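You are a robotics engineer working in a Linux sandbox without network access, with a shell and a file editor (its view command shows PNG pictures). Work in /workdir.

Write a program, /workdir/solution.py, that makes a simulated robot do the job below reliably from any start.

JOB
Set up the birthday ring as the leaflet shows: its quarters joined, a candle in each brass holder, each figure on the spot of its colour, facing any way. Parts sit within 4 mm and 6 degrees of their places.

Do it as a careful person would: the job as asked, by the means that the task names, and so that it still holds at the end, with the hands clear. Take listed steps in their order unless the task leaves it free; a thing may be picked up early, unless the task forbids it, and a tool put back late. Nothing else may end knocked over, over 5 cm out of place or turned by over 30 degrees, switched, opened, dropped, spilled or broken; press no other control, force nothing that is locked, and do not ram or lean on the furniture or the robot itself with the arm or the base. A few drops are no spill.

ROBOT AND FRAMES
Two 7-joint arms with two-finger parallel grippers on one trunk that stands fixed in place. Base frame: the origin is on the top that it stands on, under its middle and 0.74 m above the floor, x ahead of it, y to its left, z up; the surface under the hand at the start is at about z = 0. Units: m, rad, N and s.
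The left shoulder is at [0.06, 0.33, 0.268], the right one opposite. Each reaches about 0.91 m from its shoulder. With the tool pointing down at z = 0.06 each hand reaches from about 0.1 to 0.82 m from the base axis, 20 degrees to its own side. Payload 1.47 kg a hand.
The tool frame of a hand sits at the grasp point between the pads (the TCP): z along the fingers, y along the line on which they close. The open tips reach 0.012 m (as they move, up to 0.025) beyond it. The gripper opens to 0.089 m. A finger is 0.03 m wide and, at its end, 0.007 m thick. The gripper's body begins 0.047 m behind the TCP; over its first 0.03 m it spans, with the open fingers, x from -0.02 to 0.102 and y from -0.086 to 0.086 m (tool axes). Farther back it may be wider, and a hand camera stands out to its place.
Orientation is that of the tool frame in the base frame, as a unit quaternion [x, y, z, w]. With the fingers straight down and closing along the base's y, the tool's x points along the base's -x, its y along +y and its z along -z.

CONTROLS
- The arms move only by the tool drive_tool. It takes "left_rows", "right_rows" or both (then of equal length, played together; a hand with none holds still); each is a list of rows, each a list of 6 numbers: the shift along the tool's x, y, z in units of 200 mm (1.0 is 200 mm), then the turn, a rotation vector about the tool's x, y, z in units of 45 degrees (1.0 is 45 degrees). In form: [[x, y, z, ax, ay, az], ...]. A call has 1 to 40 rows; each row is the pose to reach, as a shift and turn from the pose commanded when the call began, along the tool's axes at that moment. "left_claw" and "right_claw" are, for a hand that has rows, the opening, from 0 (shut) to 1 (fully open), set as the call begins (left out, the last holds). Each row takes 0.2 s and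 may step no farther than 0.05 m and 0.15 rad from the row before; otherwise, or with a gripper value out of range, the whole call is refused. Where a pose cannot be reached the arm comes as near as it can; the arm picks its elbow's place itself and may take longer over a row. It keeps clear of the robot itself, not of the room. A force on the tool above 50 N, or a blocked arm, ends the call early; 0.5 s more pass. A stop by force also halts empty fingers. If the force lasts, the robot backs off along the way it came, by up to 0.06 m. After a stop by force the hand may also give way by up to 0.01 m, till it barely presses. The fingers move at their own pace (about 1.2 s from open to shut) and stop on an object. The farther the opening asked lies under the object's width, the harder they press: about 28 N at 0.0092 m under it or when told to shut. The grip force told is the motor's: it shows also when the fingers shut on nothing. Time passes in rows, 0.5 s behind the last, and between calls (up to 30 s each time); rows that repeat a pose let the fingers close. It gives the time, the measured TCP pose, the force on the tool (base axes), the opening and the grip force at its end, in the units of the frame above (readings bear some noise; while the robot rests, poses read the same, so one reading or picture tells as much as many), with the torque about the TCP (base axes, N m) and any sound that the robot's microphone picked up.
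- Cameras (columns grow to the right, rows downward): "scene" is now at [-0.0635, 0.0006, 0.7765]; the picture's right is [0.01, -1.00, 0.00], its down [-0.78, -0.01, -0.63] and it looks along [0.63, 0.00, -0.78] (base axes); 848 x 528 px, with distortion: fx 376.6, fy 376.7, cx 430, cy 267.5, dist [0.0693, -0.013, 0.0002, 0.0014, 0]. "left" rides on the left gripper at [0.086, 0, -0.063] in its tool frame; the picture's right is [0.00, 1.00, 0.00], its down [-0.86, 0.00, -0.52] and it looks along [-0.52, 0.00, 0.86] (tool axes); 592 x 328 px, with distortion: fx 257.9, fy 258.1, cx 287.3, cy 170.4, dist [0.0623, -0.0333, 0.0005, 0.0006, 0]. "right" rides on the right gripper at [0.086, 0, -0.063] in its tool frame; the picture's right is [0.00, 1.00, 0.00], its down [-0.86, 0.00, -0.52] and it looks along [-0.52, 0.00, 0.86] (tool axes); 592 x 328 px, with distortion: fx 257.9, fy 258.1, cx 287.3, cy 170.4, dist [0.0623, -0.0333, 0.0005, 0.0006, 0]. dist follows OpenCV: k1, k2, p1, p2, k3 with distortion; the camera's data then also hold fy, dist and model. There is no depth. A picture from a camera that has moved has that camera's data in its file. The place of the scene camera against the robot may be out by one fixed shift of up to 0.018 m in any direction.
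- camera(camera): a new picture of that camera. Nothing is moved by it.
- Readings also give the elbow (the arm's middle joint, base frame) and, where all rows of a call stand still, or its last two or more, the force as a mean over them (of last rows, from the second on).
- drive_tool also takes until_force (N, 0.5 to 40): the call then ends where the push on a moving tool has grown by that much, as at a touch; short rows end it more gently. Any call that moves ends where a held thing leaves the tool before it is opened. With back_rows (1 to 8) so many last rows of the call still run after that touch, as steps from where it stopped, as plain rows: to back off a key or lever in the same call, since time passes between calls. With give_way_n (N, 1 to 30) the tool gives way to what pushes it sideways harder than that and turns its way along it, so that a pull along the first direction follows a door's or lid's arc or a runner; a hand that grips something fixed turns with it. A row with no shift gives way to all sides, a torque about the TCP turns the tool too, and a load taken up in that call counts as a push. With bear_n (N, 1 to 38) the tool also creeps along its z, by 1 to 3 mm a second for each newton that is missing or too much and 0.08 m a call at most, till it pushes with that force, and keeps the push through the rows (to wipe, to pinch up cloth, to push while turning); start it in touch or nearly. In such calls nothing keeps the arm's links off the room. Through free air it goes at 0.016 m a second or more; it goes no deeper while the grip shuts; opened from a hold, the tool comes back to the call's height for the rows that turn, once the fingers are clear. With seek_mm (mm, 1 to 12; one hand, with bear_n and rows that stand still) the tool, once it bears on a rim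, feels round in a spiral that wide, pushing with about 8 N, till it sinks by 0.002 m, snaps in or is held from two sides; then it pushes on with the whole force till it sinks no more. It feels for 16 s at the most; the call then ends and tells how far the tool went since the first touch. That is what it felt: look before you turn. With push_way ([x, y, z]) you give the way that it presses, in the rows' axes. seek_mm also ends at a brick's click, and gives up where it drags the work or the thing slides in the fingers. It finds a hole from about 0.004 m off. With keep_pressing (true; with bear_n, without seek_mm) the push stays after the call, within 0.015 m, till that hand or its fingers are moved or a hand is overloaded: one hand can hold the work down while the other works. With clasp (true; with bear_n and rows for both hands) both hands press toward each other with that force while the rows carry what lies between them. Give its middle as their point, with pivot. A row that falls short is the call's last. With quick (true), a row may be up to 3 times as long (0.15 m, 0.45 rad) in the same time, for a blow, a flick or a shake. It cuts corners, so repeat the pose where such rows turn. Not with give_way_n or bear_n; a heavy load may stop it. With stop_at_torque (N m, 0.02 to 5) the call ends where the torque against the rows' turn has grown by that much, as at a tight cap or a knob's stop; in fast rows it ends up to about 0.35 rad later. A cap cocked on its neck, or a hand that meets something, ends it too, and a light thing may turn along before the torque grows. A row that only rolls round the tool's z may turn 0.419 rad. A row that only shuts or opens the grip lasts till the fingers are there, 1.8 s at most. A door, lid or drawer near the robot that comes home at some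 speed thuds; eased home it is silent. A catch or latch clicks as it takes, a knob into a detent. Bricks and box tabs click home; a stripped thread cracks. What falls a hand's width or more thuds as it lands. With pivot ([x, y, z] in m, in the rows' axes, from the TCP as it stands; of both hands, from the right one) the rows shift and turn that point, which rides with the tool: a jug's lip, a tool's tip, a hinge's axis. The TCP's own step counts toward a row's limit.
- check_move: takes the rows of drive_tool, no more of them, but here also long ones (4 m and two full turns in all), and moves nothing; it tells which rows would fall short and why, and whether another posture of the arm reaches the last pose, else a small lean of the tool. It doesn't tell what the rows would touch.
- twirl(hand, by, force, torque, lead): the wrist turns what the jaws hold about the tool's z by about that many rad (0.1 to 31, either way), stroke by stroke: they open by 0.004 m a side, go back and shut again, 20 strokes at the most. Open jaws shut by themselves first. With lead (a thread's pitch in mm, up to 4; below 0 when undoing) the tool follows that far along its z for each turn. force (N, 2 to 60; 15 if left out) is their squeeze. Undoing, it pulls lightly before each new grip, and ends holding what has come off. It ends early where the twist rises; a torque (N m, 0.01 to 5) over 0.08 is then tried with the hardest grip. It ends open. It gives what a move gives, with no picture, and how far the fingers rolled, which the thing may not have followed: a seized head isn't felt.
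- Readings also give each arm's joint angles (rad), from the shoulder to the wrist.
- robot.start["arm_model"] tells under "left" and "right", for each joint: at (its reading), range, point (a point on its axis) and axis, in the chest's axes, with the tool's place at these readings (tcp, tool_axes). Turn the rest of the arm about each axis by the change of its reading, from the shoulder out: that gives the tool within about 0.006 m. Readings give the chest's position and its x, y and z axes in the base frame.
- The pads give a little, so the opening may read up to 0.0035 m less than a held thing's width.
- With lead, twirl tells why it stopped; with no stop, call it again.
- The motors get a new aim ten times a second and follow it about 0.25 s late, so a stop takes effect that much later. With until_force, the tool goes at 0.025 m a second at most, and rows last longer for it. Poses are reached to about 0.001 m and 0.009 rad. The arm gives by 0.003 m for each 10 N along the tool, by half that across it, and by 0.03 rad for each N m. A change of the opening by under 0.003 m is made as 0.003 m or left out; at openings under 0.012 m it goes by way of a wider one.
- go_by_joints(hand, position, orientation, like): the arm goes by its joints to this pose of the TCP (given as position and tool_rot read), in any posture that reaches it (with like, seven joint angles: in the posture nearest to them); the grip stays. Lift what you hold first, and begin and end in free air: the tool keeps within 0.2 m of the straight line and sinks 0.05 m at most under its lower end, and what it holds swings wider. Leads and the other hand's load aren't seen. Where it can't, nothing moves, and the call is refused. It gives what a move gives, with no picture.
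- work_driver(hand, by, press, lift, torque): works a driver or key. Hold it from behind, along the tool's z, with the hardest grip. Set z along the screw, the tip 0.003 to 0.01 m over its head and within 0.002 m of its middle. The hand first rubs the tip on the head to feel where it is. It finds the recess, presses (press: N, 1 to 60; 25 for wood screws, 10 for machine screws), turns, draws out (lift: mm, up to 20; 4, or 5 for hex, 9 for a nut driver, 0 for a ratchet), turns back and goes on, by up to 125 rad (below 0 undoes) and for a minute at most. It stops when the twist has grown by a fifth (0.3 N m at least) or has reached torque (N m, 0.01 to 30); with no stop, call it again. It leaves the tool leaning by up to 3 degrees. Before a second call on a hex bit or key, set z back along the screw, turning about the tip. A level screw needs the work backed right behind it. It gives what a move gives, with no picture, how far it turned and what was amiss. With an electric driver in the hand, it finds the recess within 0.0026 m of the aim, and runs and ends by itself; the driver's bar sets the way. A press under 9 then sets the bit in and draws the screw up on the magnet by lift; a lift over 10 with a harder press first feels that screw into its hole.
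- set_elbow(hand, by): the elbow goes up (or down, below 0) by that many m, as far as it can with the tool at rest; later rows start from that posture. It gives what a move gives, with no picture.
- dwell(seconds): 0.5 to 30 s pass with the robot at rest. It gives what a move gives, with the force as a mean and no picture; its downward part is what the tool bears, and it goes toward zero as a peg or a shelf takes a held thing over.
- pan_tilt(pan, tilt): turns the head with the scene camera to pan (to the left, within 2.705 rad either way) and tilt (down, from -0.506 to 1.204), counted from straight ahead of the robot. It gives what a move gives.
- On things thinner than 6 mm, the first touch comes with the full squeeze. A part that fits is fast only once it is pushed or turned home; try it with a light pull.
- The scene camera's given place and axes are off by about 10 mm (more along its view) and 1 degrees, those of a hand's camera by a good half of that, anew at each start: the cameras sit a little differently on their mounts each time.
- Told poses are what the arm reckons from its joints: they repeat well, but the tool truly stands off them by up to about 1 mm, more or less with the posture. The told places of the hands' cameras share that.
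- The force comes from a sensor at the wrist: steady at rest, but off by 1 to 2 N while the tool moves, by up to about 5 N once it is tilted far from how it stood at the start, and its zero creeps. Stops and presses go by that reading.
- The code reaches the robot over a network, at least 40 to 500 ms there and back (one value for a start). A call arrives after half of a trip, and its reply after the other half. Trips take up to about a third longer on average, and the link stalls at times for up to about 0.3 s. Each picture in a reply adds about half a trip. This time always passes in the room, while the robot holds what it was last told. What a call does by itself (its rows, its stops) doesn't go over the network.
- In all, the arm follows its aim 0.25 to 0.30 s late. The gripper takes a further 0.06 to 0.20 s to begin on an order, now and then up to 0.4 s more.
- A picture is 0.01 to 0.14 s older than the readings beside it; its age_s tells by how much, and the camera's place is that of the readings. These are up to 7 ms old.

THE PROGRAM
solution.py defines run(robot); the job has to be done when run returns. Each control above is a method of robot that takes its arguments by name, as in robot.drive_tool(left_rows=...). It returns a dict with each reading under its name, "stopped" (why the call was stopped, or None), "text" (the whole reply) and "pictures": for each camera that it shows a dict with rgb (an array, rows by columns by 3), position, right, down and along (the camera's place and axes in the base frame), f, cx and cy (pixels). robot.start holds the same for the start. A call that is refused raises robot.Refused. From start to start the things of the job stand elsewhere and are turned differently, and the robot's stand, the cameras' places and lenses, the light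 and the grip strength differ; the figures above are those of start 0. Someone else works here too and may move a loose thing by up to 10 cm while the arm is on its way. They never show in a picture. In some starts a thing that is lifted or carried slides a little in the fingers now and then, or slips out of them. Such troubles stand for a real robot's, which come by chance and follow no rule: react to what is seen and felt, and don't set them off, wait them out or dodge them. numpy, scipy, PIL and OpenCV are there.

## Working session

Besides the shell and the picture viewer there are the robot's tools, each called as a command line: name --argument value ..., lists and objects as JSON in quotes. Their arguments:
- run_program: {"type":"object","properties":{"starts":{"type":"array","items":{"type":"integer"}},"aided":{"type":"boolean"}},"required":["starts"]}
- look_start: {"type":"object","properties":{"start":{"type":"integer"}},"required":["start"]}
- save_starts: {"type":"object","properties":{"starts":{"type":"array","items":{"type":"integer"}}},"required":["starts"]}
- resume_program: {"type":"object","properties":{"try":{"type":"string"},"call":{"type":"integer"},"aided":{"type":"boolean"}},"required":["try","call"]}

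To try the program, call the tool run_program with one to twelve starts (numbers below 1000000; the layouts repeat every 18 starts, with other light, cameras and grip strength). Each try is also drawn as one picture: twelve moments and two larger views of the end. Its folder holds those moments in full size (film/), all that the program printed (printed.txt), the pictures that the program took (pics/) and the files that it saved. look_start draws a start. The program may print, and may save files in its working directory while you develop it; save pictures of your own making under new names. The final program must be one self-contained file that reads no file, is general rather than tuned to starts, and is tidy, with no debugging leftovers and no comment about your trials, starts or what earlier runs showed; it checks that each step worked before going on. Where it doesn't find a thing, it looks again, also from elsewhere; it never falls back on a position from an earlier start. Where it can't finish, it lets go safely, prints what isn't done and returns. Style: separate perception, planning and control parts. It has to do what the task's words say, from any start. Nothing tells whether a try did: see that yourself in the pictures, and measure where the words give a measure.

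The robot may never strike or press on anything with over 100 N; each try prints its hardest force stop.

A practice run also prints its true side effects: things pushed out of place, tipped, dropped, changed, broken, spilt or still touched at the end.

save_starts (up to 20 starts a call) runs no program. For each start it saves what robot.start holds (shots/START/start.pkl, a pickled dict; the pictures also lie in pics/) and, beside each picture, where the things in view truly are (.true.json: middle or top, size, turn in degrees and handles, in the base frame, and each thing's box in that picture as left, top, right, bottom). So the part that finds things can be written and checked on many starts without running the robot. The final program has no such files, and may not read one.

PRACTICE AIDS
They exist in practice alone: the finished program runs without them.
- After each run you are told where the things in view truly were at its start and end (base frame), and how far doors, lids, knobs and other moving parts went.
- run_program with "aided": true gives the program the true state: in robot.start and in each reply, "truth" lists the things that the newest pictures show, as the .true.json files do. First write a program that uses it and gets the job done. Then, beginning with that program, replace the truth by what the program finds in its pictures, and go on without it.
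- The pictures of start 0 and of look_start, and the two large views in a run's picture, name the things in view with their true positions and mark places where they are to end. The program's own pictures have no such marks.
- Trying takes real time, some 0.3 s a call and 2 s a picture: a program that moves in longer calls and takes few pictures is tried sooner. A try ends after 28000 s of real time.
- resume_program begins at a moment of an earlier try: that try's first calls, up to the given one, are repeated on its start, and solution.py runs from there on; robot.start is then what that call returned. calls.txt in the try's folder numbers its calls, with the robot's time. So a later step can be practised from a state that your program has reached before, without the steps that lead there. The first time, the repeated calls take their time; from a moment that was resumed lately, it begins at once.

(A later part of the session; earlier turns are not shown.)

```bash
cd /workdir && cat src/k_arm.py src/l_look.py
```

```text
# =============================================================================
# Control: the arms
# =============================================================================

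PARKING = {"left": pose((0.44, 0.40, 0.32), tool_axes(0)), "right": pose((0.50, -0.42, 0.30), tool_axes(0))}
# The force that counts as a touch, that with which pegs are pressed, and how far the arm sags by each newton.
TOUCH, PRESS, SAG = 4.0, 5.0, 0.5 * MM


class Mishap(Exception):
    """Something is not as it was expected, so the scene has to be looked at and planned anew."""


class Arm:
    """Moves one hand to poses in the base frame and takes its pictures."""

    def __init__(self, robot, side):
        self.robot, self.side, self.reading = robot, side, robot.start
        self.kinematics = Kinematics(robot.start["arm_model"][side], robot.start["chest position"])
        self.camera = Camera()
        self.told_aim = self.told
        self.parked = False
        self.view = None
        self.load = self.grasp = None

    def read(self, name):
        return np.array(self.reading[f"{self.side}_{name}"])

    @property
    def told(self):
        return pose(self.read("position"), Rotation.from_quat(self.read("tool_rot")).as_matrix())

    @property
    def T(self):
        return shifted(self.told, self.camera.offset)

    @property
    def aim(self):
        return shifted(self.told_aim, self.camera.offset)

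    @property
    def gap(self):
        return float(self.read("finger_gap"))

    def drive(self, poses, gap=None, **options):
        """Plays poses as rows of one call; returns whether the hand got to the last."""
        steps = [inverse(self.aim) @ T for T in poses]
        options[f"{self.side}_rows"] = [
            [*(step[:3, 3] / 0.2).tolist(), *(rotation_vector(step[:3, :3]) / (45 * DEG)).tolist()]
            for step in steps]
        if gap is not None:
            options[f"{self.side}_claw"] = float(np.clip(gap / MAX_GAP, 0, 1))
        self.reading, self.parked = self.robot.drive_tool(**options), False
        arrived = not self.reading["stopped"] and "out of reach" not in self.reading["text"]
        self.told_aim = shifted(poses[-1], -self.camera.offset)
        if not arrived or np.linalg.norm((self.told_aim - self.told)[:3, 3]) > 2.5 * MM:
            self.told_aim = self.told
        if self.load and self.gap < self.grasp.width - 6 * MM:
            load, self.load = self.load, None
            load.T = self.T @ inverse(self.grasp.T)
            load.forget()
            raise Mishap(f"the {load.kind} slipped out of the fingers")
        return arrived

    def follow(self, poses, gap=None, **options):
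        """Plays any number of poses; returns whether the hand got to the last."""
        return all(self.drive(poses[start:start + 20], gap, **options) for start in range(0, len(poses), 20))

    def go(self, corners, gap=None, step=0.04, **options):
        """Goes through poses on straight lines."""
        poses = []
        for start, end in zip([self.aim, *corners], corners):
            poses += self.kinematics.line(start, end, self.read("joint angles"), step)
        return self.follow(poses, gap, **options)

    def feel(self, corners, step=0.04, force=TOUCH):
        """Goes slowly through poses and stops at a touch; returns whether there was none."""
        return self.go(corners, step=step, until_force=force)

    def press(self, rows, **options):
        """Lets the hand sink till it bears on something, and eases off there."""
        down = -UP @ self.aim[:3, :3]
        self.drive([self.aim] * rows, bear_n=PRESS, push_way=down.tolist(), **options)
        self.told_aim = self.told
        if not self.reading["stopped"]:
            self.told_aim = shifted(self.told, -PRESS * SAG * UP)

    def set_gap(self, gap):
        self.drive([self.aim], gap)

    def straighten(self):
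        """Brings the elbow back up if it has strayed to a side."""
        elbow = self.read("elbow") - self.kinematics.shoulder
        if abs(polar(1, self.kinematics.heading(self.T[:3, 3]) + np.pi / 2) @ elbow) > 0.035:
            self.reading = self.robot.set_elbow(hand=self.side, by=0.1)

    def look(self):
        picture = self.robot.camera(camera=self.side)["pictures"][self.side]
        self.view = View(picture, self.camera, self.told, self.gap)
        if self.load:
            self.load.T = self.view.tool @ inverse(self.grasp.T)
        return self.view


class Pilot:
    """Takes the hands through the free space of the scene, one at a time."""

    def __init__(self, robot, scene):
        self.scene = scene
        self.arms = self.left, self.right = Arm(robot, "left"), Arm(robot, "right")

    def travel(self, arm, end, gap=None):
        for other in self.arms:
            if other is not arm:
                self.park(other)
        self._travel(arm, end, gap)

    def park(self, arm):
        if not arm.parked:
            self._travel(arm, PARKING[arm.side], None)
            arm.parked = True

    def _travel(self, arm, end, gap):
        carried = [(hand_shape(round(max(arm.gap, gap or 0) / MM)), np.eye(4))]
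        if arm.load:
            carried.append((arm.load.shape, inverse(arm.grasp.T)))
        around = Surroundings(self.scene, [arm.load])
        for _ in range(3):
            route = find_route(around, arm.kinematics, arm.read("joint angles"), arm.aim, end, carried)
            if route:
                if not arm.follow(route, gap):
                    raise Mishap(f"the {arm.side} hand was stopped on its way")
                arm.straighten()
                return
            home = polar(-0.015, arm.kinematics.heading(arm.aim[:3, 3]))
            arm.feel([shifted(arm.aim, home + 0.03 * UP)])
        raise Mishap(f"there is no free way for the {arm.side} hand")


# =============================================================================
# Control: looking
# =============================================================================

# Poses that scan the work area, as x, y, z and the camera's azimuth in degrees.
SCAN = {"right": ((0.58, -0.10, 0.19, 90), (0.66, -0.05, 0.19, 0), (0.68, -0.27, 0.19, 0),
                  (0.56, -0.33, 0.19, -90), (0.50, -0.42, 0.30, 0)),
        "left": ((0.48, 0.17, 0.19, -90), (0.64, 0.17, 0.19, -90), (0.68, 0.10, 0.19, 0), (0.68, 0.30, 0.19, 0),
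                 (0.66, 0.35, 0.20, 90), (0.50, 0.35, 0.20, 90), (0.50, 0.28, 0.19, 150))}
# Poses round the blue quarter that calibrate the right camera, as azimuth, pitch and
# roll in degrees and distance; the left hand mirrors them.
ORBIT = ((0, 0, 0, 0.11), (-60, 20, 0, 0.14), (-100, 0, 0, 0.12),
         (20, 0, 22, 0.15), (80, -15, 0, 0.15), (125, 0, 0, 0.14))
OVERVIEW = {"right": pose((0.56, -0.05, 0.28), tool_axes(0)), "left": pose((0.56, 0.08, 0.26), tool_axes(0))}


class Lookout:
    """Moves the hands' cameras about in order to find the things and to measure them."""

    def __init__(self, pilot, scene):
        self.pilot, self.scene = pilot, scene

    def first_survey(self):
        """Calibrates both cameras on the blue quarter and finds everything, from high above."""
        left, right = self.pilot.arms
        unwound = pose((0.42, 0.27, 0.32), tool_axes(90 * DEG * np.sign(left.read("joint angles")[6])))
        views = self._views_from(left, [PARKING["left"]], [unwound])
        blues = []
        for arm in (right, left):
            orbit, blue = self._calibrate(arm)
            views += orbit[:2] + self._views_from(arm, self._scan(arm))
            matching = [view for view in orbit + views
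                        if view.camera is arm.camera and agreement([view], shape_of("blue"), blue) > 0.3]
            blues.append(apply(calibrate(matching, shape_of("blue"), blue), shape_of("blue").middle))
        right.parked = True
        if np.linalg.norm(blues[0] - blues[1]) < 4 * MM:
            left.camera.offset = left.camera.offset + blues[0] - blues[1]
        self.scene.find_table(views)
        self.scene.find(views)

    def _calibrate(self, arm):
        """Returns an overview, views all round the blue quarter, and its pose."""
        shape, mirror = shape_of("blue"), 1 if arm.side == "right" else -1
        for attempt in range(4):
            views = self._views_from(arm, [shifted(OVERVIEW[arm.side], (0, 0.04 * mirror * attempt, 0))])
            search = Search(views, (0.33, -0.25, 0.02), (0.75, 0.25, 0.02))
            guesses = search.candidates(shape, "blue", [np.eye(3)], [0], (1, 1, 0, 0, 0, 1), 1 + attempt)
            if not guesses:
                continue
            point = np.clip(apply(guesses[0], shape.middle), (0.45, -0.14, 0), (0.6, 0.14, 1))
            poses = []
            for azimuth, pitch, roll, distance in ORBIT:
                axes = tool_axes(mirror * azimuth * DEG) @ rot_y(pitch * DEG) @ rot_x(mirror * roll * DEG)
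                poses.append(pose(point + 5 * MM * UP - distance * axes[:, 2], axes))
            orbit = self._views_from(arm, [T for T in poses if arm.kinematics.posture(T) is not None])
            blue = calibrate(orbit, shape, guesses[0])
            if sum(agreement([view], shape, blue) > 0.75 for view in orbit) >= max(4, len(orbit) - 1):
                return views + orbit, blue
            arm.camera.correction, arm.camera.offset = np.eye(4), np.zeros(3)
        raise Mishap(f"the {arm.side} camera could not be calibrated on the blue quarter")

    @staticmethod
    def _scan(arm):
        return [pose(row[:3], tool_axes(row[3] * DEG)) for row in SCAN[arm.side]]

    @staticmethod
    def _views_from(arm, poses, via=()):
        """Views from poses that lie so high that straight lines between them are free."""
        views = []
        for T in poses:
            arm.go([*via, T])
            views.append(arm.look())
        return views

    def _visit(self, arm, poses):
        """Views from those of the poses to which there is a free way."""
        views = []
        for T in poses:
            try:
                self.pilot.travel(arm, T, MAX_GAP)
            except Mishap:
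                continue
            views.append(arm.look())
        return views

    def views_of(self, point, count):
        """Views of a point from several sides, by the arm at work if it can take them."""
        around = Surroundings(self.scene)
        options = [(arm, find_viewpoints(around, arm.kinematics, arm.view, point, count)) for arm in self.pilot.arms]
        arm, poses = min(options, key=lambda option: (
            np.linalg.norm(point - option[0].kinematics.shoulder) + 0.15 * option[0].parked - len(option[1])))
        if poses and np.linalg.norm(poses[0] - arm.aim) > np.linalg.norm(poses[-1] - arm.aim):
            poses.reverse()
        return self._visit(arm, poses)

    def search_near(self, point):
        """Looks again at all that lies round a point, and searches there for what is lost."""
        views = self.views_of(point, 4)
        self.scene.update(views, [part for part in self.scene.parts
                                  if part.T is not None and np.linalg.norm(part.middle - point) < 0.12])
        reach = np.array([0.2, 0.2, 1])
        area = np.clip([point - reach, point + reach], *WORK_AREA)
        if views and self.scene.lost():
            self.scene.find(views, area)

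    def search_everywhere(self):
        """Scans the whole work area again."""
        views = []
        for arm in sorted(self.pilot.arms, key=lambda arm: arm.parked):
            views += self._visit(arm, [OVERVIEW[arm.side], *self._scan(arm)])
        self.scene.update(views)
        self.scene.find(views)

    def inspect(self, site):
        """Measures all parts of the ring anew, each from several sides."""
        arm, views = self.pilot.right, []
        for turn in np.arange(-120, 121, 60) * DEG:
            azimuth = arm.kinematics.heading(site[:3, 3]) + turn
            views += self._visit(arm, [pose(site[:3, 3] + polar(0.03, azimuth) + 0.19 * UP, tool_axes(azimuth))])
        self.scene.update(views, [part for part in self.scene.parts
                                  if part.T is not None and np.linalg.norm(part.middle - site[:3, 3]) < 0.16])
        if views and self.scene.lost():
            self.scene.find(views)
```

```bash
cd /workdir && cat src/m_handle.py src/n_job.py
```

```text
# =============================================================================
# Control: taking and putting
# =============================================================================

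HOVER = 6 * MM
SUNK = 4 * MM
MOST_SLIDE = 12 * MM


class Handler:
    """Carries out planned moves by sight and by touch."""

    def __init__(self, pilot, planner, scene):
        self.pilot, self.planner, self.scene = pilot, planner, scene

    def take(self, move):
        """Grips a part and lifts it; returns False if a look shows that the plan doesn't fit it."""
        arm, part, grasp, way = move.arm, move.part, move.grasp, move.pick.way
        planned, middle = part.T, part.middle
        self.pilot.travel(arm, way[-1], grasp.opening)
        level = self._outlook(arm, way, middle)
        if level < len(way) - 1 and not arm.feel([way[level]]):
            self._retreat(arm, way)
            raise Mishap(f"something is in the way above the {part.kind}")
        self._watch(arm, [part])
        shift, turn = difference(planned, part.T, middle)
        if shift > 3 * MM or turn > 8 * DEG:
            return False
        way = [arm.aim @ inverse(arm.view.tool) @ part.T @ inverse(planned) @ T for T in way]
        if not (arm.feel([way[2], shifted(way[0], 4 * MM * UP)]) and arm.feel(way[:1], 2 * MM)):
            if arm.T[2, 3] - way[0][2, 3] > 3 * MM:
                self._retreat(arm, way)
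                raise Mishap(f"the fingers met something beside the {part.kind}")
            arm.go([shifted(arm.aim, 1 * MM * UP)])
        arm.set_gap(0)
        arm.load, arm.grasp, part.placed = part, grasp, False
        if not (-4.5 * MM < arm.gap - grasp.width < 2.5 * MM and self._measure_load(arm, 0)):
            arm.load = None
            arm.set_gap(grasp.opening)
            self._retreat(arm, way)
            raise Mishap(f"the fingers did not close on the {part.kind} as they should")
        if not arm.feel([way[2], way[-1]], force=15):
            raise Mishap(f"the {part.kind} is caught")
        return True

    def put(self, arm, seat, release):
        """Brings the held part into its seat, lets go and looks at the result."""
        part, way, slack = arm.load, release.way, MOST_SLIDE
        self.pilot.travel(arm, way[-1])
        if part.kind in QUARTERS and seat.hosts:
            self._watch(arm, seat.hosts)
        if not arm.feel([shifted(way[0], max(seat.depth + HOVER, 0.015) * UP)]):
            arm.feel([shifted(arm.aim, HOVER * UP)])
        for attempt in range(6):
            tool, way = self._hover(arm, seat, way, slack)
            height = self._lower(arm, seat, tool, attempt)
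            if height < SUNK or not seat.depth:
                break
            excess = height - (seat.depth - 1 * MM)
            if 2 * MM < abs(excess) < MOST_SLIDE and (attempt == 0 or excess > 0) and part.kind not in QUARTERS:
                arm.grasp = Grasp(inverse(shifted(arm.T @ inverse(arm.grasp.T), -excess * UP)) @ arm.T, arm.grasp.width)
                height, slack = height - excess, 0
            arm.feel([shifted(arm.T, (max(seat.depth - height, 0) + HOVER / 2) * UP)], 5 * MM, 10)
        else:
            raise Mishap(f"the {part.kind} does not go in")
        sunk = arm.T @ inverse(arm.grasp.T)
        part.T, arm.load = shifted(sunk, -height * UP), None
        arm.drive([arm.T], arm.grasp.opening)
        way = [shifted(T, arm.aim[:3, 3] - way[0][:3, 3]) for T in way]
        self._retreat(arm, way[:self._outlook(arm, way, part.middle) + 1])
        self._watch(arm, [*seat.hosts, part])

    def _hover(self, arm, seat, way, slack):
        """Brings the held part right over its seat; returns the tool's pose in the seat and the way there."""
        part = arm.load
        for _ in range(4):
            if not self._measure_load(arm, slack) and seat.final:
                raise Mishap(f"the {part.kind} does not sit in the fingers as it should")
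            self._compare(arm, seat.hosts)
            goal = seat.T
            if part.kind not in QUARTERS:
                goal = pose(goal[:3, 3], rotation(swing(part.T[:3, 2], goal[:3, 2])) @ part.T[:3, :3])
            tool = goal @ arm.grasp.T
            shift, turn = difference(way[0], tool, way[0][:3, 3])
            if shift > 5 * MM or turn > 5 * DEG:
                way = self.planner.way_into(arm, tool)
                if not way:
                    raise Mishap(f"the {part.kind} has shifted too far in the fingers")
            above = shifted(arm.aim @ inverse(arm.view.tool) @ tool, (seat.depth + HOVER / 2) * UP)
            near = np.linalg.norm((above - arm.aim)[:2, 3]) < 4 * MM and difference(above, arm.aim, UP)[1] < 4 * DEG
            if not arm.feel([shifted(above, (0 if near else HOVER / 2) * UP)], 5 * MM):
                arm.feel([shifted(arm.aim, HOVER / 2 * UP)])
            if near:
                return tool, way
        raise Mishap(f"the {part.kind} could not be brought over its place")

    @staticmethod
    def _lower(arm, seat, tool, attempt):
        """Lowers the held part as far as it goes; returns how far above its seat it then is."""
        def height():
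            return arm.T[2, 3] - tool[2, 3]

        if seat.depth and arm.load.kind not in QUARTERS:
            arm.press(20, give_way_n=1)
        else:
            arm.feel([shifted(arm.aim, -(height() + 8 * MM) * UP)], 2.5 * MM)
        if seat.depth and SUNK < height() < seat.depth - 4 * MM:
            arm.press(15, give_way_n=1)
        if seat.depth and height() > SUNK and attempt % 2:
            arm.press(2, seek_mm=4)
        return height()

    def set_down(self, arm):
        """Frees the hand of its load: at a free spot if it can, otherwise where it is."""
        arm.feel([shifted(arm.aim, 0.03 * UP)], force=10)
        plan = self.planner.plan_rest(arm)
        if plan:
            try:
                self.put(arm, *plan)
            except Mishap:
                pass
        if arm.load:
            part = arm.load
            arm.feel([pose(np.r_[arm.aim[:2, 3], 0.025], arm.aim[:3, :3])], 5 * MM)
            part.T, arm.load = arm.T @ inverse(arm.grasp.T), None
            part.forget()
            arm.set_gap(arm.grasp.opening)
            arm.feel([shifted(arm.aim, 0.08 * UP)])

    @staticmethod
    def _outlook(arm, way, point):
        """The last pose of a way from which the camera has a point well in its picture."""
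        return max([index for index in range(3, len(way)) if arm.view.would_frame(way[index], point)]
                   or [len(way) - 1])

    @staticmethod
    def _retreat(arm, way):
        arm.feel([T for T in (way[2], way[-1]) if T[2, 3] > arm.aim[2, 3]] or [way[-1]], force=10)

    def _measure_load(self, arm, slack):
        """Looks at how the held part sits in the fingers; returns whether that could be made out."""
        part, view = arm.load, arm.look()
        held = fit_held(view, part.shape, inverse(arm.grasp.T), slack, self.scene.known([part]))
        if held is not None:
            arm.grasp, part.T = Grasp(inverse(held), arm.grasp.width), view.tool @ held
        return held is not None

    def _watch(self, arm, parts):
        arm.look()
        self._compare(arm, parts)

    def _compare(self, arm, parts):
        """Measures these parts in the hand's last picture, and checks that the others are still there."""
        for part in self.scene.update([arm.view], parts, arm.load):
            if part in parts or not arm.load:
                raise Mishap(f"the {part.kind} is not where it was")


# =============================================================================
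# The job
# =============================================================================

STEPS = (("blue",), ("red", "green"), ("yellow",), ("holder",), ("star", "boat", "tree", "lighthouse"),
         ("house", "four", "heart", "fish"), ("candle",))
# How far a part may be off its seat, sideways, upwards and by its turn: to count as
# sitting in it at all, and to be left as it is.
SEATED = (6 * MM, 5 * MM, 12 * DEG)
NEAT = {"quarter": (2 * MM, 3.5 * MM, 1.2 * DEG), "peg": (4 * MM, 3.5 * MM, 6 * DEG)}
MOST_TRIES, MOST_INSPECTIONS = 9, 12


class Job:
    """Works through the leaflet's steps, always from what the cameras last showed."""

    def __init__(self, robot):
        self.scene = Scene()
        self.pilot = Pilot(robot, self.scene)
        self.lookout = Lookout(self.pilot, self.scene)
        self.planner = Planner(self.scene, self.pilot.arms)
        self.handler = Handler(self.pilot, self.planner, self.scene)
        self.tries = dict.fromkeys(self.scene.parts, 0)
        self.redone = dict.fromkeys(self.scene.parts, 0)
        self.missing, self.inspections = set(), 0

    def build(self):
        self.lookout.first_survey()
        self.take_stock()
        while self.inspections < MOST_INSPECTIONS:
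            move = self.choose_move()
            if not move:
                self.inspect()
                move = self.choose_move()
                if not move:
                    break
            settled = [part for part in self.scene.parts if part.placed and part is not move.part]
            self.attempt(move)
            self.take_stock([move.part] if move.part.kind in QUARTERS else [])
            if not all(part.placed for part in settled):
                self.inspect()

    def inspect(self):
        """Looks at the whole ring and takes stock of it afresh."""
        self.inspections, self.missing = self.inspections + 1, set()
        self.lookout.inspect(self.planner.site)
        self.take_stock(self.scene.parts)

    def attempt(self, move):
        """Carries out a move and clears up after a mishap."""
        self.tries[move.part] += 1
        try:
            if self.handler.take(move):
                self.handler.put(move.arm, move.seat, move.release)
        except Mishap as mishap:
            print(f"Trouble: {mishap}.")
            point = move.arm.aim[:3, 3] * (1, 1, 0)
            self.free_hand(move.arm)
            if not set(self.scene.lost()) - self.missing:
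                self.lookout.search_near(point)

    def free_hand(self, arm):
        try:
            if arm.load:
                self.handler.set_down(arm)
        except Mishap as mishap:
            print(f"Trouble: {mishap}.")

    def find_lost(self):
        """Searches for lost things: where they were last seen, then everywhere."""
        for wide in (False, True, False, True):
            lost = [thing for thing in self.scene.lost() if thing not in self.missing]
            if lost and wide:
                self.lookout.search_everywhere()
            for thing in [] if wide else lost:
                if thing.T is None and thing.last_seen is not None:
                    self.lookout.search_near(thing.last_seen * (1, 1, 0))
        self.missing = set(self.scene.lost())

    def take_stock(self, doubted=()):
        """Works out which parts are in their places; the doubted ones have to sit neatly."""
        self.find_lost()
        scene, planner = self.scene, self.planner
        for part in scene.parts:
            part.placed = False
        blue = scene.of_kind("blue")[0]
        if planner.site is None or (blue.T is not None and not planner.adopt_site(blue)):
            planner.choose_site()
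        for part in (part for step in STEPS for part in scene.parts if part.kind in step and part.T is not None):
            misfits = [np.abs(seat.misfit(part)) for seat in seats_for(scene, part, planner.site)]
            part.placed = any((misfit < SEATED).all() for misfit in misfits)
            if part.placed and part in doubted and self.redone[part] < 2 and not scene.riders(part):
                neat = NEAT["quarter" if part.kind in QUARTERS else "peg"]
                part.placed = part is blue or any((misfit < neat).all() for misfit in misfits)
                self.redone[part] += not part.placed

    def choose_move(self):
        """The next move: lying parts are stood up while there is room, then come the leaflet's steps."""
        open_parts = [part for part in self.scene.parts
                      if part.T is not None and not part.placed and self.tries[part] < MOST_TRIES]
        if not any(part.placed for part in self.scene.parts):
            lying = [part for part in open_parts if not part.upright]
            move = self.cheapest(lying, self.planner.set_aside)
            if move:
                return move
        for step in STEPS:
            move = self.cheapest([part for part in open_parts if part.kind in step], self.planner.next_move)
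            if move:
                return move
        return None

    def cheapest(self, parts, plan):
        """The cheapest of the parts' moves or, if something is in its way, the move that clears that."""
        moves = []
        for move in filter(None, map(plan, parts)):
            moves.append(move)
            if move.cost < 3:
                break
        for move in sorted(moves, key=lambda move: move.cost):
            keep_off = []
            while move and move.blockers and len(keep_off) < 8:
                keep_off += [(move.pick.way[0][:3, 3], 0.12, 6), (move.release.way[0][:3, 3], 0.08, 6)]
                blocker = move.blockers[0]
                move = self.planner.set_aside(blocker, keep_off) if self.tries[blocker] < MOST_TRIES else None
            if move and not move.blockers:
                return move
        return None

    def finish(self):
        """Frees the hands, takes them clear and tells what isn't done."""
        for arm in self.pilot.arms:
            self.free_hand(arm)
            try:
                self.pilot.park(arm)
            except Mishap as mishap:
                print(f"Trouble: {mishap}.")
        undone = [part.kind + (" quarter" if part.kind in QUARTERS else "")
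                  for part in self.scene.parts if not part.placed]
        print("Not in place: " + ", ".join(undone) + "." if undone else "The birthday ring is set up.")


def run(robot):
    job = Job(robot)
    try:
        job.build()
    except (Mishap, robot.Refused) as reason:
        print(f"Cannot go on: {reason}.")
    job.finish()
```

```bash
cd /workdir && cat src/d_view.py
```

```text
TABLE_RGB = np.array([118.0, 148.0, 120.0])
LEVELS = 64


def colour_features(rgb):
    """Two log colour ratios and the log brightness."""
    logs = np.log(np.asarray(rgb, np.float32) + 12)
    return np.stack([logs[..., 0] - logs[..., 1], logs[..., 2] - logs[..., 1], logs.mean(-1)], -1)


@lru_cache(maxsize=None)
def colour_table():
    """For every colour code, how well it fits each material (0 to 1)."""
    levels = (np.arange(LEVELS) + 0.5) * 320 / LEVELS
    features = colour_features(np.stack(np.meshgrid(levels, levels, levels, indexing="ij"), -1))
    features = features.reshape(-1, 3)
    density = np.zeros((len(features), len(MATERIALS)), np.float32)
    for material, mean, spread in COLOURS:
        root = np.zeros((3, 3))
        root[np.tril_indices(3)] = np.array(spread) / 1000
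        distance = (((features - np.array(mean) / 1000) @ np.linalg.inv(root).T) ** 2).sum(1)
        density[:, MATERIAL[material]] += (1 + distance / 10) ** -6.5 / np.prod(np.diag(root))
    ranked = np.sort(density, axis=1)
    rival = np.where(density == ranked[:, -1:], ranked[:, -2:-1], ranked[:, -1:])
    return density / (density + 0.3 * rival + 0.05)


def colour_codes(rgb):
    level = np.clip(rgb * (LEVELS / 320), 0, LEVELS - 1).astype(np.int32)
    return (level[..., 0] * LEVELS + level[..., 1]) * LEVELS + level[..., 2]


def table_gain(rgb):
    """Channel gains that give the green table top its standard colour; None if little is seen."""
    small = cv2.blur(rgb, (5, 5))[::4, ::4].reshape(-1, 3)
    features, standard = colour_features(small), colour_features(TABLE_RGB)
    green = -(features[:, 0] + features[:, 1]) / 2
    table = ((green > 0.09) & (green < 0.32) & (np.abs(features[:, 0] - features[:, 1]) < 0.28)
             & (features[:, 2] > standard[2] - 0.6))
    return TABLE_RGB / np.median(small[table], axis=0) if table.mean() > 0.02 else None


class Camera:
    """A hand camera's corrections: its place on the mount, its arm's offset and its colours."""

    def __init__(self):
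        self.mounts = []
        self.correction = np.eye(4)
        self.offset = np.zeros(3)
        self.gain = np.ones(3)

    @property
    def mount(self):
        """The camera's told pose in the tool frame, as a mean that is free of the readings' noise."""
        mean = np.mean(self.mounts, axis=0)
        return pose(mean[:3, 3], Rotation.from_matrix(mean[:3, :3]).as_matrix())


class View:
    """An undistorted, colour-balanced picture with the poses of its camera and of the hand."""

    def __init__(self, picture, camera, tool, gap):
        self.camera, self.gap = camera, gap
        axes = np.array([picture["right"], picture["down"], picture["along"]]).T
        self.told = pose(picture["position"], Rotation.from_matrix(axes).as_matrix())
        camera.mounts.append(inverse(tool) @ self.told)
        self.told_tool = self.told @ inverse(camera.mount)
        self.focal = np.float32([picture["f"], picture.get("fy", picture["f"])])
        self.centre = np.float32([picture["cx"], picture["cy"]])
        matrix = np.diag([*self.focal, 1])
        matrix[:2, 2] = self.centre
        rgb = np.asarray(picture["rgb"], np.float32)
        self.size = np.int16(rgb.shape[1::-1])
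        maps = cv2.initUndistortRectifyMap(matrix, np.array(picture.get("dist", np.zeros(5))),
                                           None, matrix, self.size.tolist(), cv2.CV_32FC1)
        rgb = cv2.remap(rgb, *maps, cv2.INTER_CUBIC)
        gain = table_gain(np.maximum(rgb, 0))
        if gain is not None:
            camera.gain = gain
        self.rgb = cv2.GaussianBlur(np.maximum(rgb * camera.gain, 0).astype(np.float32), (0, 0), 0.6)
        self.codes = colour_codes(self.rgb)
        self.valid = ((maps[0] > 2) & (maps[0] < self.size[0] - 3)
                      & (maps[1] > 2) & (maps[1] < self.size[1] - 3))
        self.valid[[0, -1]] = self.valid[:, [0, -1]] = False

    @property
    def T(self):
        return shifted(self.told @ self.camera.correction, self.camera.offset)

    @property
    def tool(self):
        return shifted(self.told_tool, self.camera.offset)

    @property
    def fingers(self):
        return hand_shape(round(self.gap / MM), True), self.tool

    def project(self, points):
        """Pixels and depths of points in the base frame."""
        T = self.T.astype(points.dtype)
        local = (points - T[:3, 3]) @ T[:3, :3]
        depth = np.maximum(local[..., 2], 1e-3)
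        return local[..., :2] / depth[..., None] * self.focal + self.centre, depth

    def pixels(self, points):
        """Row and column of each point; what lies outside goes to the border, which isn't valid."""
        uv = np.clip(self.project(points)[0] + 0.5, 0, self.size - 1).astype(np.int32)
        return uv[..., 1], uv[..., 0]

    def shows(self, point):
        return self.valid[self.pixels(point)] and not self.hidden(point[None], ())[0]

    def would_frame(self, tool, point):
        """Whether a point would lie well inside the picture with the hand at another pose."""
        uv, depth = self.project(apply(self.tool @ inverse(tool), point))
        return depth > 0.05 and (np.abs(uv / self.size - 0.5) < 0.38).all()

    def cover(self, shape, T, grow=0):
        """The mask of the pixels that a shape covers."""
        mask = np.zeros(self.valid.shape, np.uint8)
        local, near = inverse(self.T) @ T, 0.02
        for corners in shape.solid_corners:
            corners = apply(local, corners)
            front, back = corners[corners[:, 2] >= near, None], corners[corners[:, 2] < near]
            if len(front):
                cuts = front + (back - front) * (front[..., 2:] - near) / (front - back)[..., 2:]
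                points = np.concatenate([front[:, 0], cuts.reshape(-1, 3)])
                uv = points[:, :2] / points[:, 2:] * self.focal + self.centre
                cv2.fillConvexPoly(mask, cv2.convexHull(uv.round().astype(np.int32)), 1)
        return cv2.dilate(mask, np.ones((2 * grow + 1,) * 2, np.uint8)) > 0

    def explained(self, shape, T):
        """The pixels on and beside a shape that show one of its colours."""
        fits = colour_table()[:, np.unique(shape.materials)].max(1)[self.codes] > 0.2
        return self.cover(shape, T, 2) & (cv2.dilate(fits.astype(np.uint8), np.ones((3, 3), np.uint8)) > 0)

    def cast(self, points, things):
        """What the rays to points meet first, of the (shape, pose) pairs: its depth in ray lengths and its material."""
        origin = self.T[:3, 3]
        rays = points - origin
        depths, materials = np.full(len(points), np.inf), np.full(len(points), MATERIAL["table"])
        for shape, T in [self.fingers, *things]:
            towards = apply(T, shape.middle) - origin
            near = np.flatnonzero(np.linalg.norm(np.cross(unit(rays), towards), axis=1) < shape.radius)
            if len(near):
                depth, material = shape.cast(apply(inverse(T), origin), rays[near] @ T[:3, :3])
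                first = depth < depths[near]
                depths[near[first]], materials[near[first]] = depth[first], material[first]
        return depths, materials

    def hidden(self, points, occluders):
        """Which points lie behind the fingers or behind one of the other (shape, pose) pairs."""
        return self.cast(points, occluders)[0] < 0.995


# =============================================================================
# Perception: fitting a shape's outline to the edges in the pictures
# =============================================================================

EDGE_BIAS = 0.5


@dataclass
class Outline:
    """Points on a shape's visible outline, in its own frame, with the material just inside."""
    points: np.ndarray
    tangents: np.ndarray
    materials: np.ndarray


def visible_outline(view, shape, T, occluders, most=260):
    origin = apply(inverse(T), view.T[:3, 3])
    rays = shape.edge_points - origin
    first, second = shape.edge_normals
    rim = ((first * rays).sum(1) * (second * rays).sum(1) < 0) & (
        shape.edge_materials != MATERIAL["hole"]) & view.valid[view.pixels(apply(T, shape.edge_points))]
    rim = np.flatnonzero(rim)
    rim = rim[::1 + len(rim) // (2 * most)]
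    rays, tangents, materials = rays[rim], shape.edge_tangents[rim], shape.edge_materials[rim]
    outward = np.cross(rays, tangents)
    sense = np.sign((outward * (first + second)[rim]).sum(1, keepdims=True))
    step = unit(outward) * sense * np.linalg.norm(rays, axis=1, keepdims=True) / view.focal[0]
    keep = np.ones(len(rim), bool)
    for offset in (-1.8, -0.3, 0.3, 1.8):
        keep &= (shape.cast(origin, rays + offset * step)[1] == materials) == (offset < 0)
    for offset in (-2, 2):
        keep &= ~view.hidden(apply(T, origin + rays + offset * step), occluders)
    return Outline(shape.edge_points[rim][keep], (tangents * sense)[keep], materials[keep])


def match_outline(view, outline, T, reach):
    """Finds the picture's edge across each outline point, within reach pixels.

    Returns the points, the pixels that each moves per metre of shift, the
    pixels by which it should move, and how surely its edge was found.
    """
    points = apply(T, outline.points)
    uv, depth = view.project(points)
    plane = unit(np.cross(points - view.T[:3, 3], outline.tangents @ T[:3, :3].T))
    across = plane @ view.T[:3, :2]
    gradient = plane * (view.focal[0] / depth / np.linalg.norm(across, axis=1))[:, None]
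    offsets = np.arange(-reach - 2, reach + 2.1, 0.5)
    grid = (uv[:, None] + unit(across)[:, None] * offsets[:, None]).astype(np.float32)
    rgb = cv2.remap(view.rgb, grid[..., 0], grid[..., 1], cv2.INTER_LINEAR,
                    borderMode=cv2.BORDER_REPLICATE)
    own = colour_table()[colour_codes(rgb), outline.materials[:, None]]
    before, after = rgb[:, 2:-6], rgb[:, 6:-2]
    contrast = np.linalg.norm((colour_features(after) - colour_features(before)) * (1, 1, 0.45), axis=2)
    inside, outside = np.maximum(own[:, :-8], own[:, 1:-7]), np.minimum(own[:, 8:], own[:, 7:-1])
    evidence = np.sqrt(contrast) * np.sqrt(inside) * (1.15 - outside)
    best = (evidence * (1 - 0.35 * (offsets[4:-4] / reach) ** 2)).argmax(1)
    rows = np.arange(len(best))
    window = rgb[rows[:, None], best[:, None] + np.arange(9)]
    change = window[:, 7:].mean(1) - window[:, :2].mean(1)
    slope = np.maximum(np.einsum("nkc,nc->nk", np.diff(window, axis=1), change), 0) ** 2
    fine = (slope * (np.arange(8) - 3.5)).sum(1) / (slope.sum(1) + 1e-9) * 0.5
    return points, gradient, offsets[4:-4][best] + fine, np.clip(evidence[rows, best] / 0.4 - 0.3, 0, 1)


def edge_equations(view, outline, T, reach, about):
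    """Weighted rows (shift, turn about a point) and targets that move an outline onto its edges.

    Blur lets a whole outline seem a little wider or narrower, so that share is taken out.
    """
    points, gradient, miss, sureness = match_outline(view, outline, T, reach)
    weight = np.sqrt(sureness / (1 + (miss / (0.3 * reach)) ** 2) / (1 + len(points) / 60)) / 0.35
    rows = np.c_[gradient, np.cross(points - about, gradient), miss]
    share = 1 - (1 + (weight ** 2).sum() * EDGE_BIAS ** 2) ** -0.5
    rows = (rows - share * (weight ** 2 @ rows) / ((weight ** 2).sum() + 1e-9)) * weight[:, None]
    return rows[:, :6], rows[:, 6]


def fit_pose(views, shape, T, sigma, frame=None, occluders=(), reaches=(6, 4, 2.5, 1.5)):
    """The pose that fits the outline best.

    sigma tells how far T may be off: three shifts and three turns in the given
    frame (by default the base's axes at the shape's middle).
    """
    frame = pose(apply(T, shape.middle)) if frame is None else frame
    axes, about = np.kron(np.eye(2), frame[:3, :3]), frame[:3, 3]
    prior, moved = np.diag(1 / np.array(sigma) ** 2), np.zeros(6)
    for reach in reaches:
        outlines = [visible_outline(view, shape, T, occluders) for view in views]
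        seen = [pair for pair in zip(views, outlines) if len(pair[1].points) > 5]
        for _ in range(2 if seen else 0):
            rows, targets = map(np.concatenate, zip(*[
                edge_equations(view, outline, T, reach, about) for view, outline in seen]))
            rows = rows @ axes
            step = np.linalg.solve(rows.T @ rows + prior, rows.T @ targets - prior @ moved)
            moved += step
            shift, turn = np.split(axes @ step, 2)
            T, about = shifted(turned(T, turn, about), shift), about + shift
    return T


def colour_match(views, shape, T, occluders=(), absent=False):
    """The share of a shape's visible area that has the right colour, and that area in whole views.

    With absent, the right colour is that of what lies behind the shape.
    """
    pick = slice(None, None, 1 + len(shape.face_points) // 500)
    local, materials = shape.face_points[pick], shape.face_materials[pick]
    points, right, visible, whole = apply(T, local), 0, 0, 1e-9
    for view in views:
        origin = apply(inverse(T), view.T[:3, 3])
        facing = (unit(origin - local) * shape.face_normals[pick]).sum(1)
        rows, columns = view.pixels(points)
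        whole += facing.clip(0).sum() / len(views)
        seen = np.flatnonzero((facing > 0.1) & view.valid[rows, columns] & (materials != MATERIAL["hole"]))
        if len(seen) >= 8:
            seen = seen[(shape.cast(origin, local[seen] - origin)[0] > 0.998)
                        & ~view.hidden(points[seen], occluders)]
            wanted = view.cast(points[seen], occluders)[1] if absent else materials[seen]
            right += facing[seen] @ colour_table()[view.codes[rows[seen], columns[seen]], wanted]
            visible += facing[seen].sum()
    return right / (visible + 1.0), visible / whole


def edge_match(views, shape, T, occluders):
    """The share of a shape's visible outline that has an edge in the pictures."""
    found, length = 0, 3.0
    for view in views:
        outline = visible_outline(view, shape, T, occluders)
        if len(outline.points):
            _, _, miss, sureness = match_outline(view, outline, T, 3)
            found += (sureness / (1 + (miss / 1.5) ** 4)).sum()
            length += len(miss)
    return found / length


def agreement(views, shape, T, occluders=()):
    """How well the pictures bear out a pose, from 0 to 1: by its colours and by its edges."""
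    return np.sqrt(colour_match(views, shape, T, occluders)[0] * edge_match(views, shape, T, occluders))


def absence(views, shape, T, occluders):
    """By how much the colours at a shape's place fit what lies behind it better than the shape."""
    return colour_match(views, shape, T, occluders, True)[0] - colour_match(views, shape, T, occluders)[0]


def fit_held(view, shape, held, slack, occluders):
    """A held part's pose in the tool frame, or None.

    One picture hardly tells a shift along its line of sight, so the part is taken
    to have sunk or turned in the fingers only where it clearly is not as expected;
    slack tells how far it may have sunk.
    """
    closing = view.tool[:3, 1]
    level = unit(np.cross(closing, UP))
    pinch = pose(apply(view.tool, (0, 0, 0.018)), np.c_[level, closing, np.cross(level, closing)])
    expected = view.tool @ held

    def fit(start, aside, sink, turn):
        T = fit_pose([view], shape, start, (aside, 0.5 * MM, sink, 0.7 * DEG, turn, 1 * DEG),
                     pinch, occluders, (8, 5, 3, 2, 1.5))
        return agreement([view], shape, T, occluders), T, *difference(expected, T, pinch[:3, 3])

    score, T, shift, _ = fit(expected, 1.2 * MM, 0.1 * MM, 0.6 * DEG)
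    if slack:
        score -= 0.06 * max(0, shift / MM - 1.5)
    if slack and score < 0.72:
        for share, degrees in itertools.product((0, 0.3, 0.6, 1), (0, -9, 9, -22, 22)):
            start = shifted(turned(expected, closing * degrees * DEG, pinch[:3, 3]), -share * slack * UP)
            other_score, other, shift, turn = fit(start, 0.1 * MM, slack / 4, 4 * DEG if degrees else 0.6 * DEG)
            other_score -= 0.03 + 0.002 * shift / MM + 0.003 * turn / DEG + 0.03 * bool(degrees)
            if other_score > score:
                score, T = other_score, other
    return inverse(view.tool) @ T if score > 0.34 else None
```

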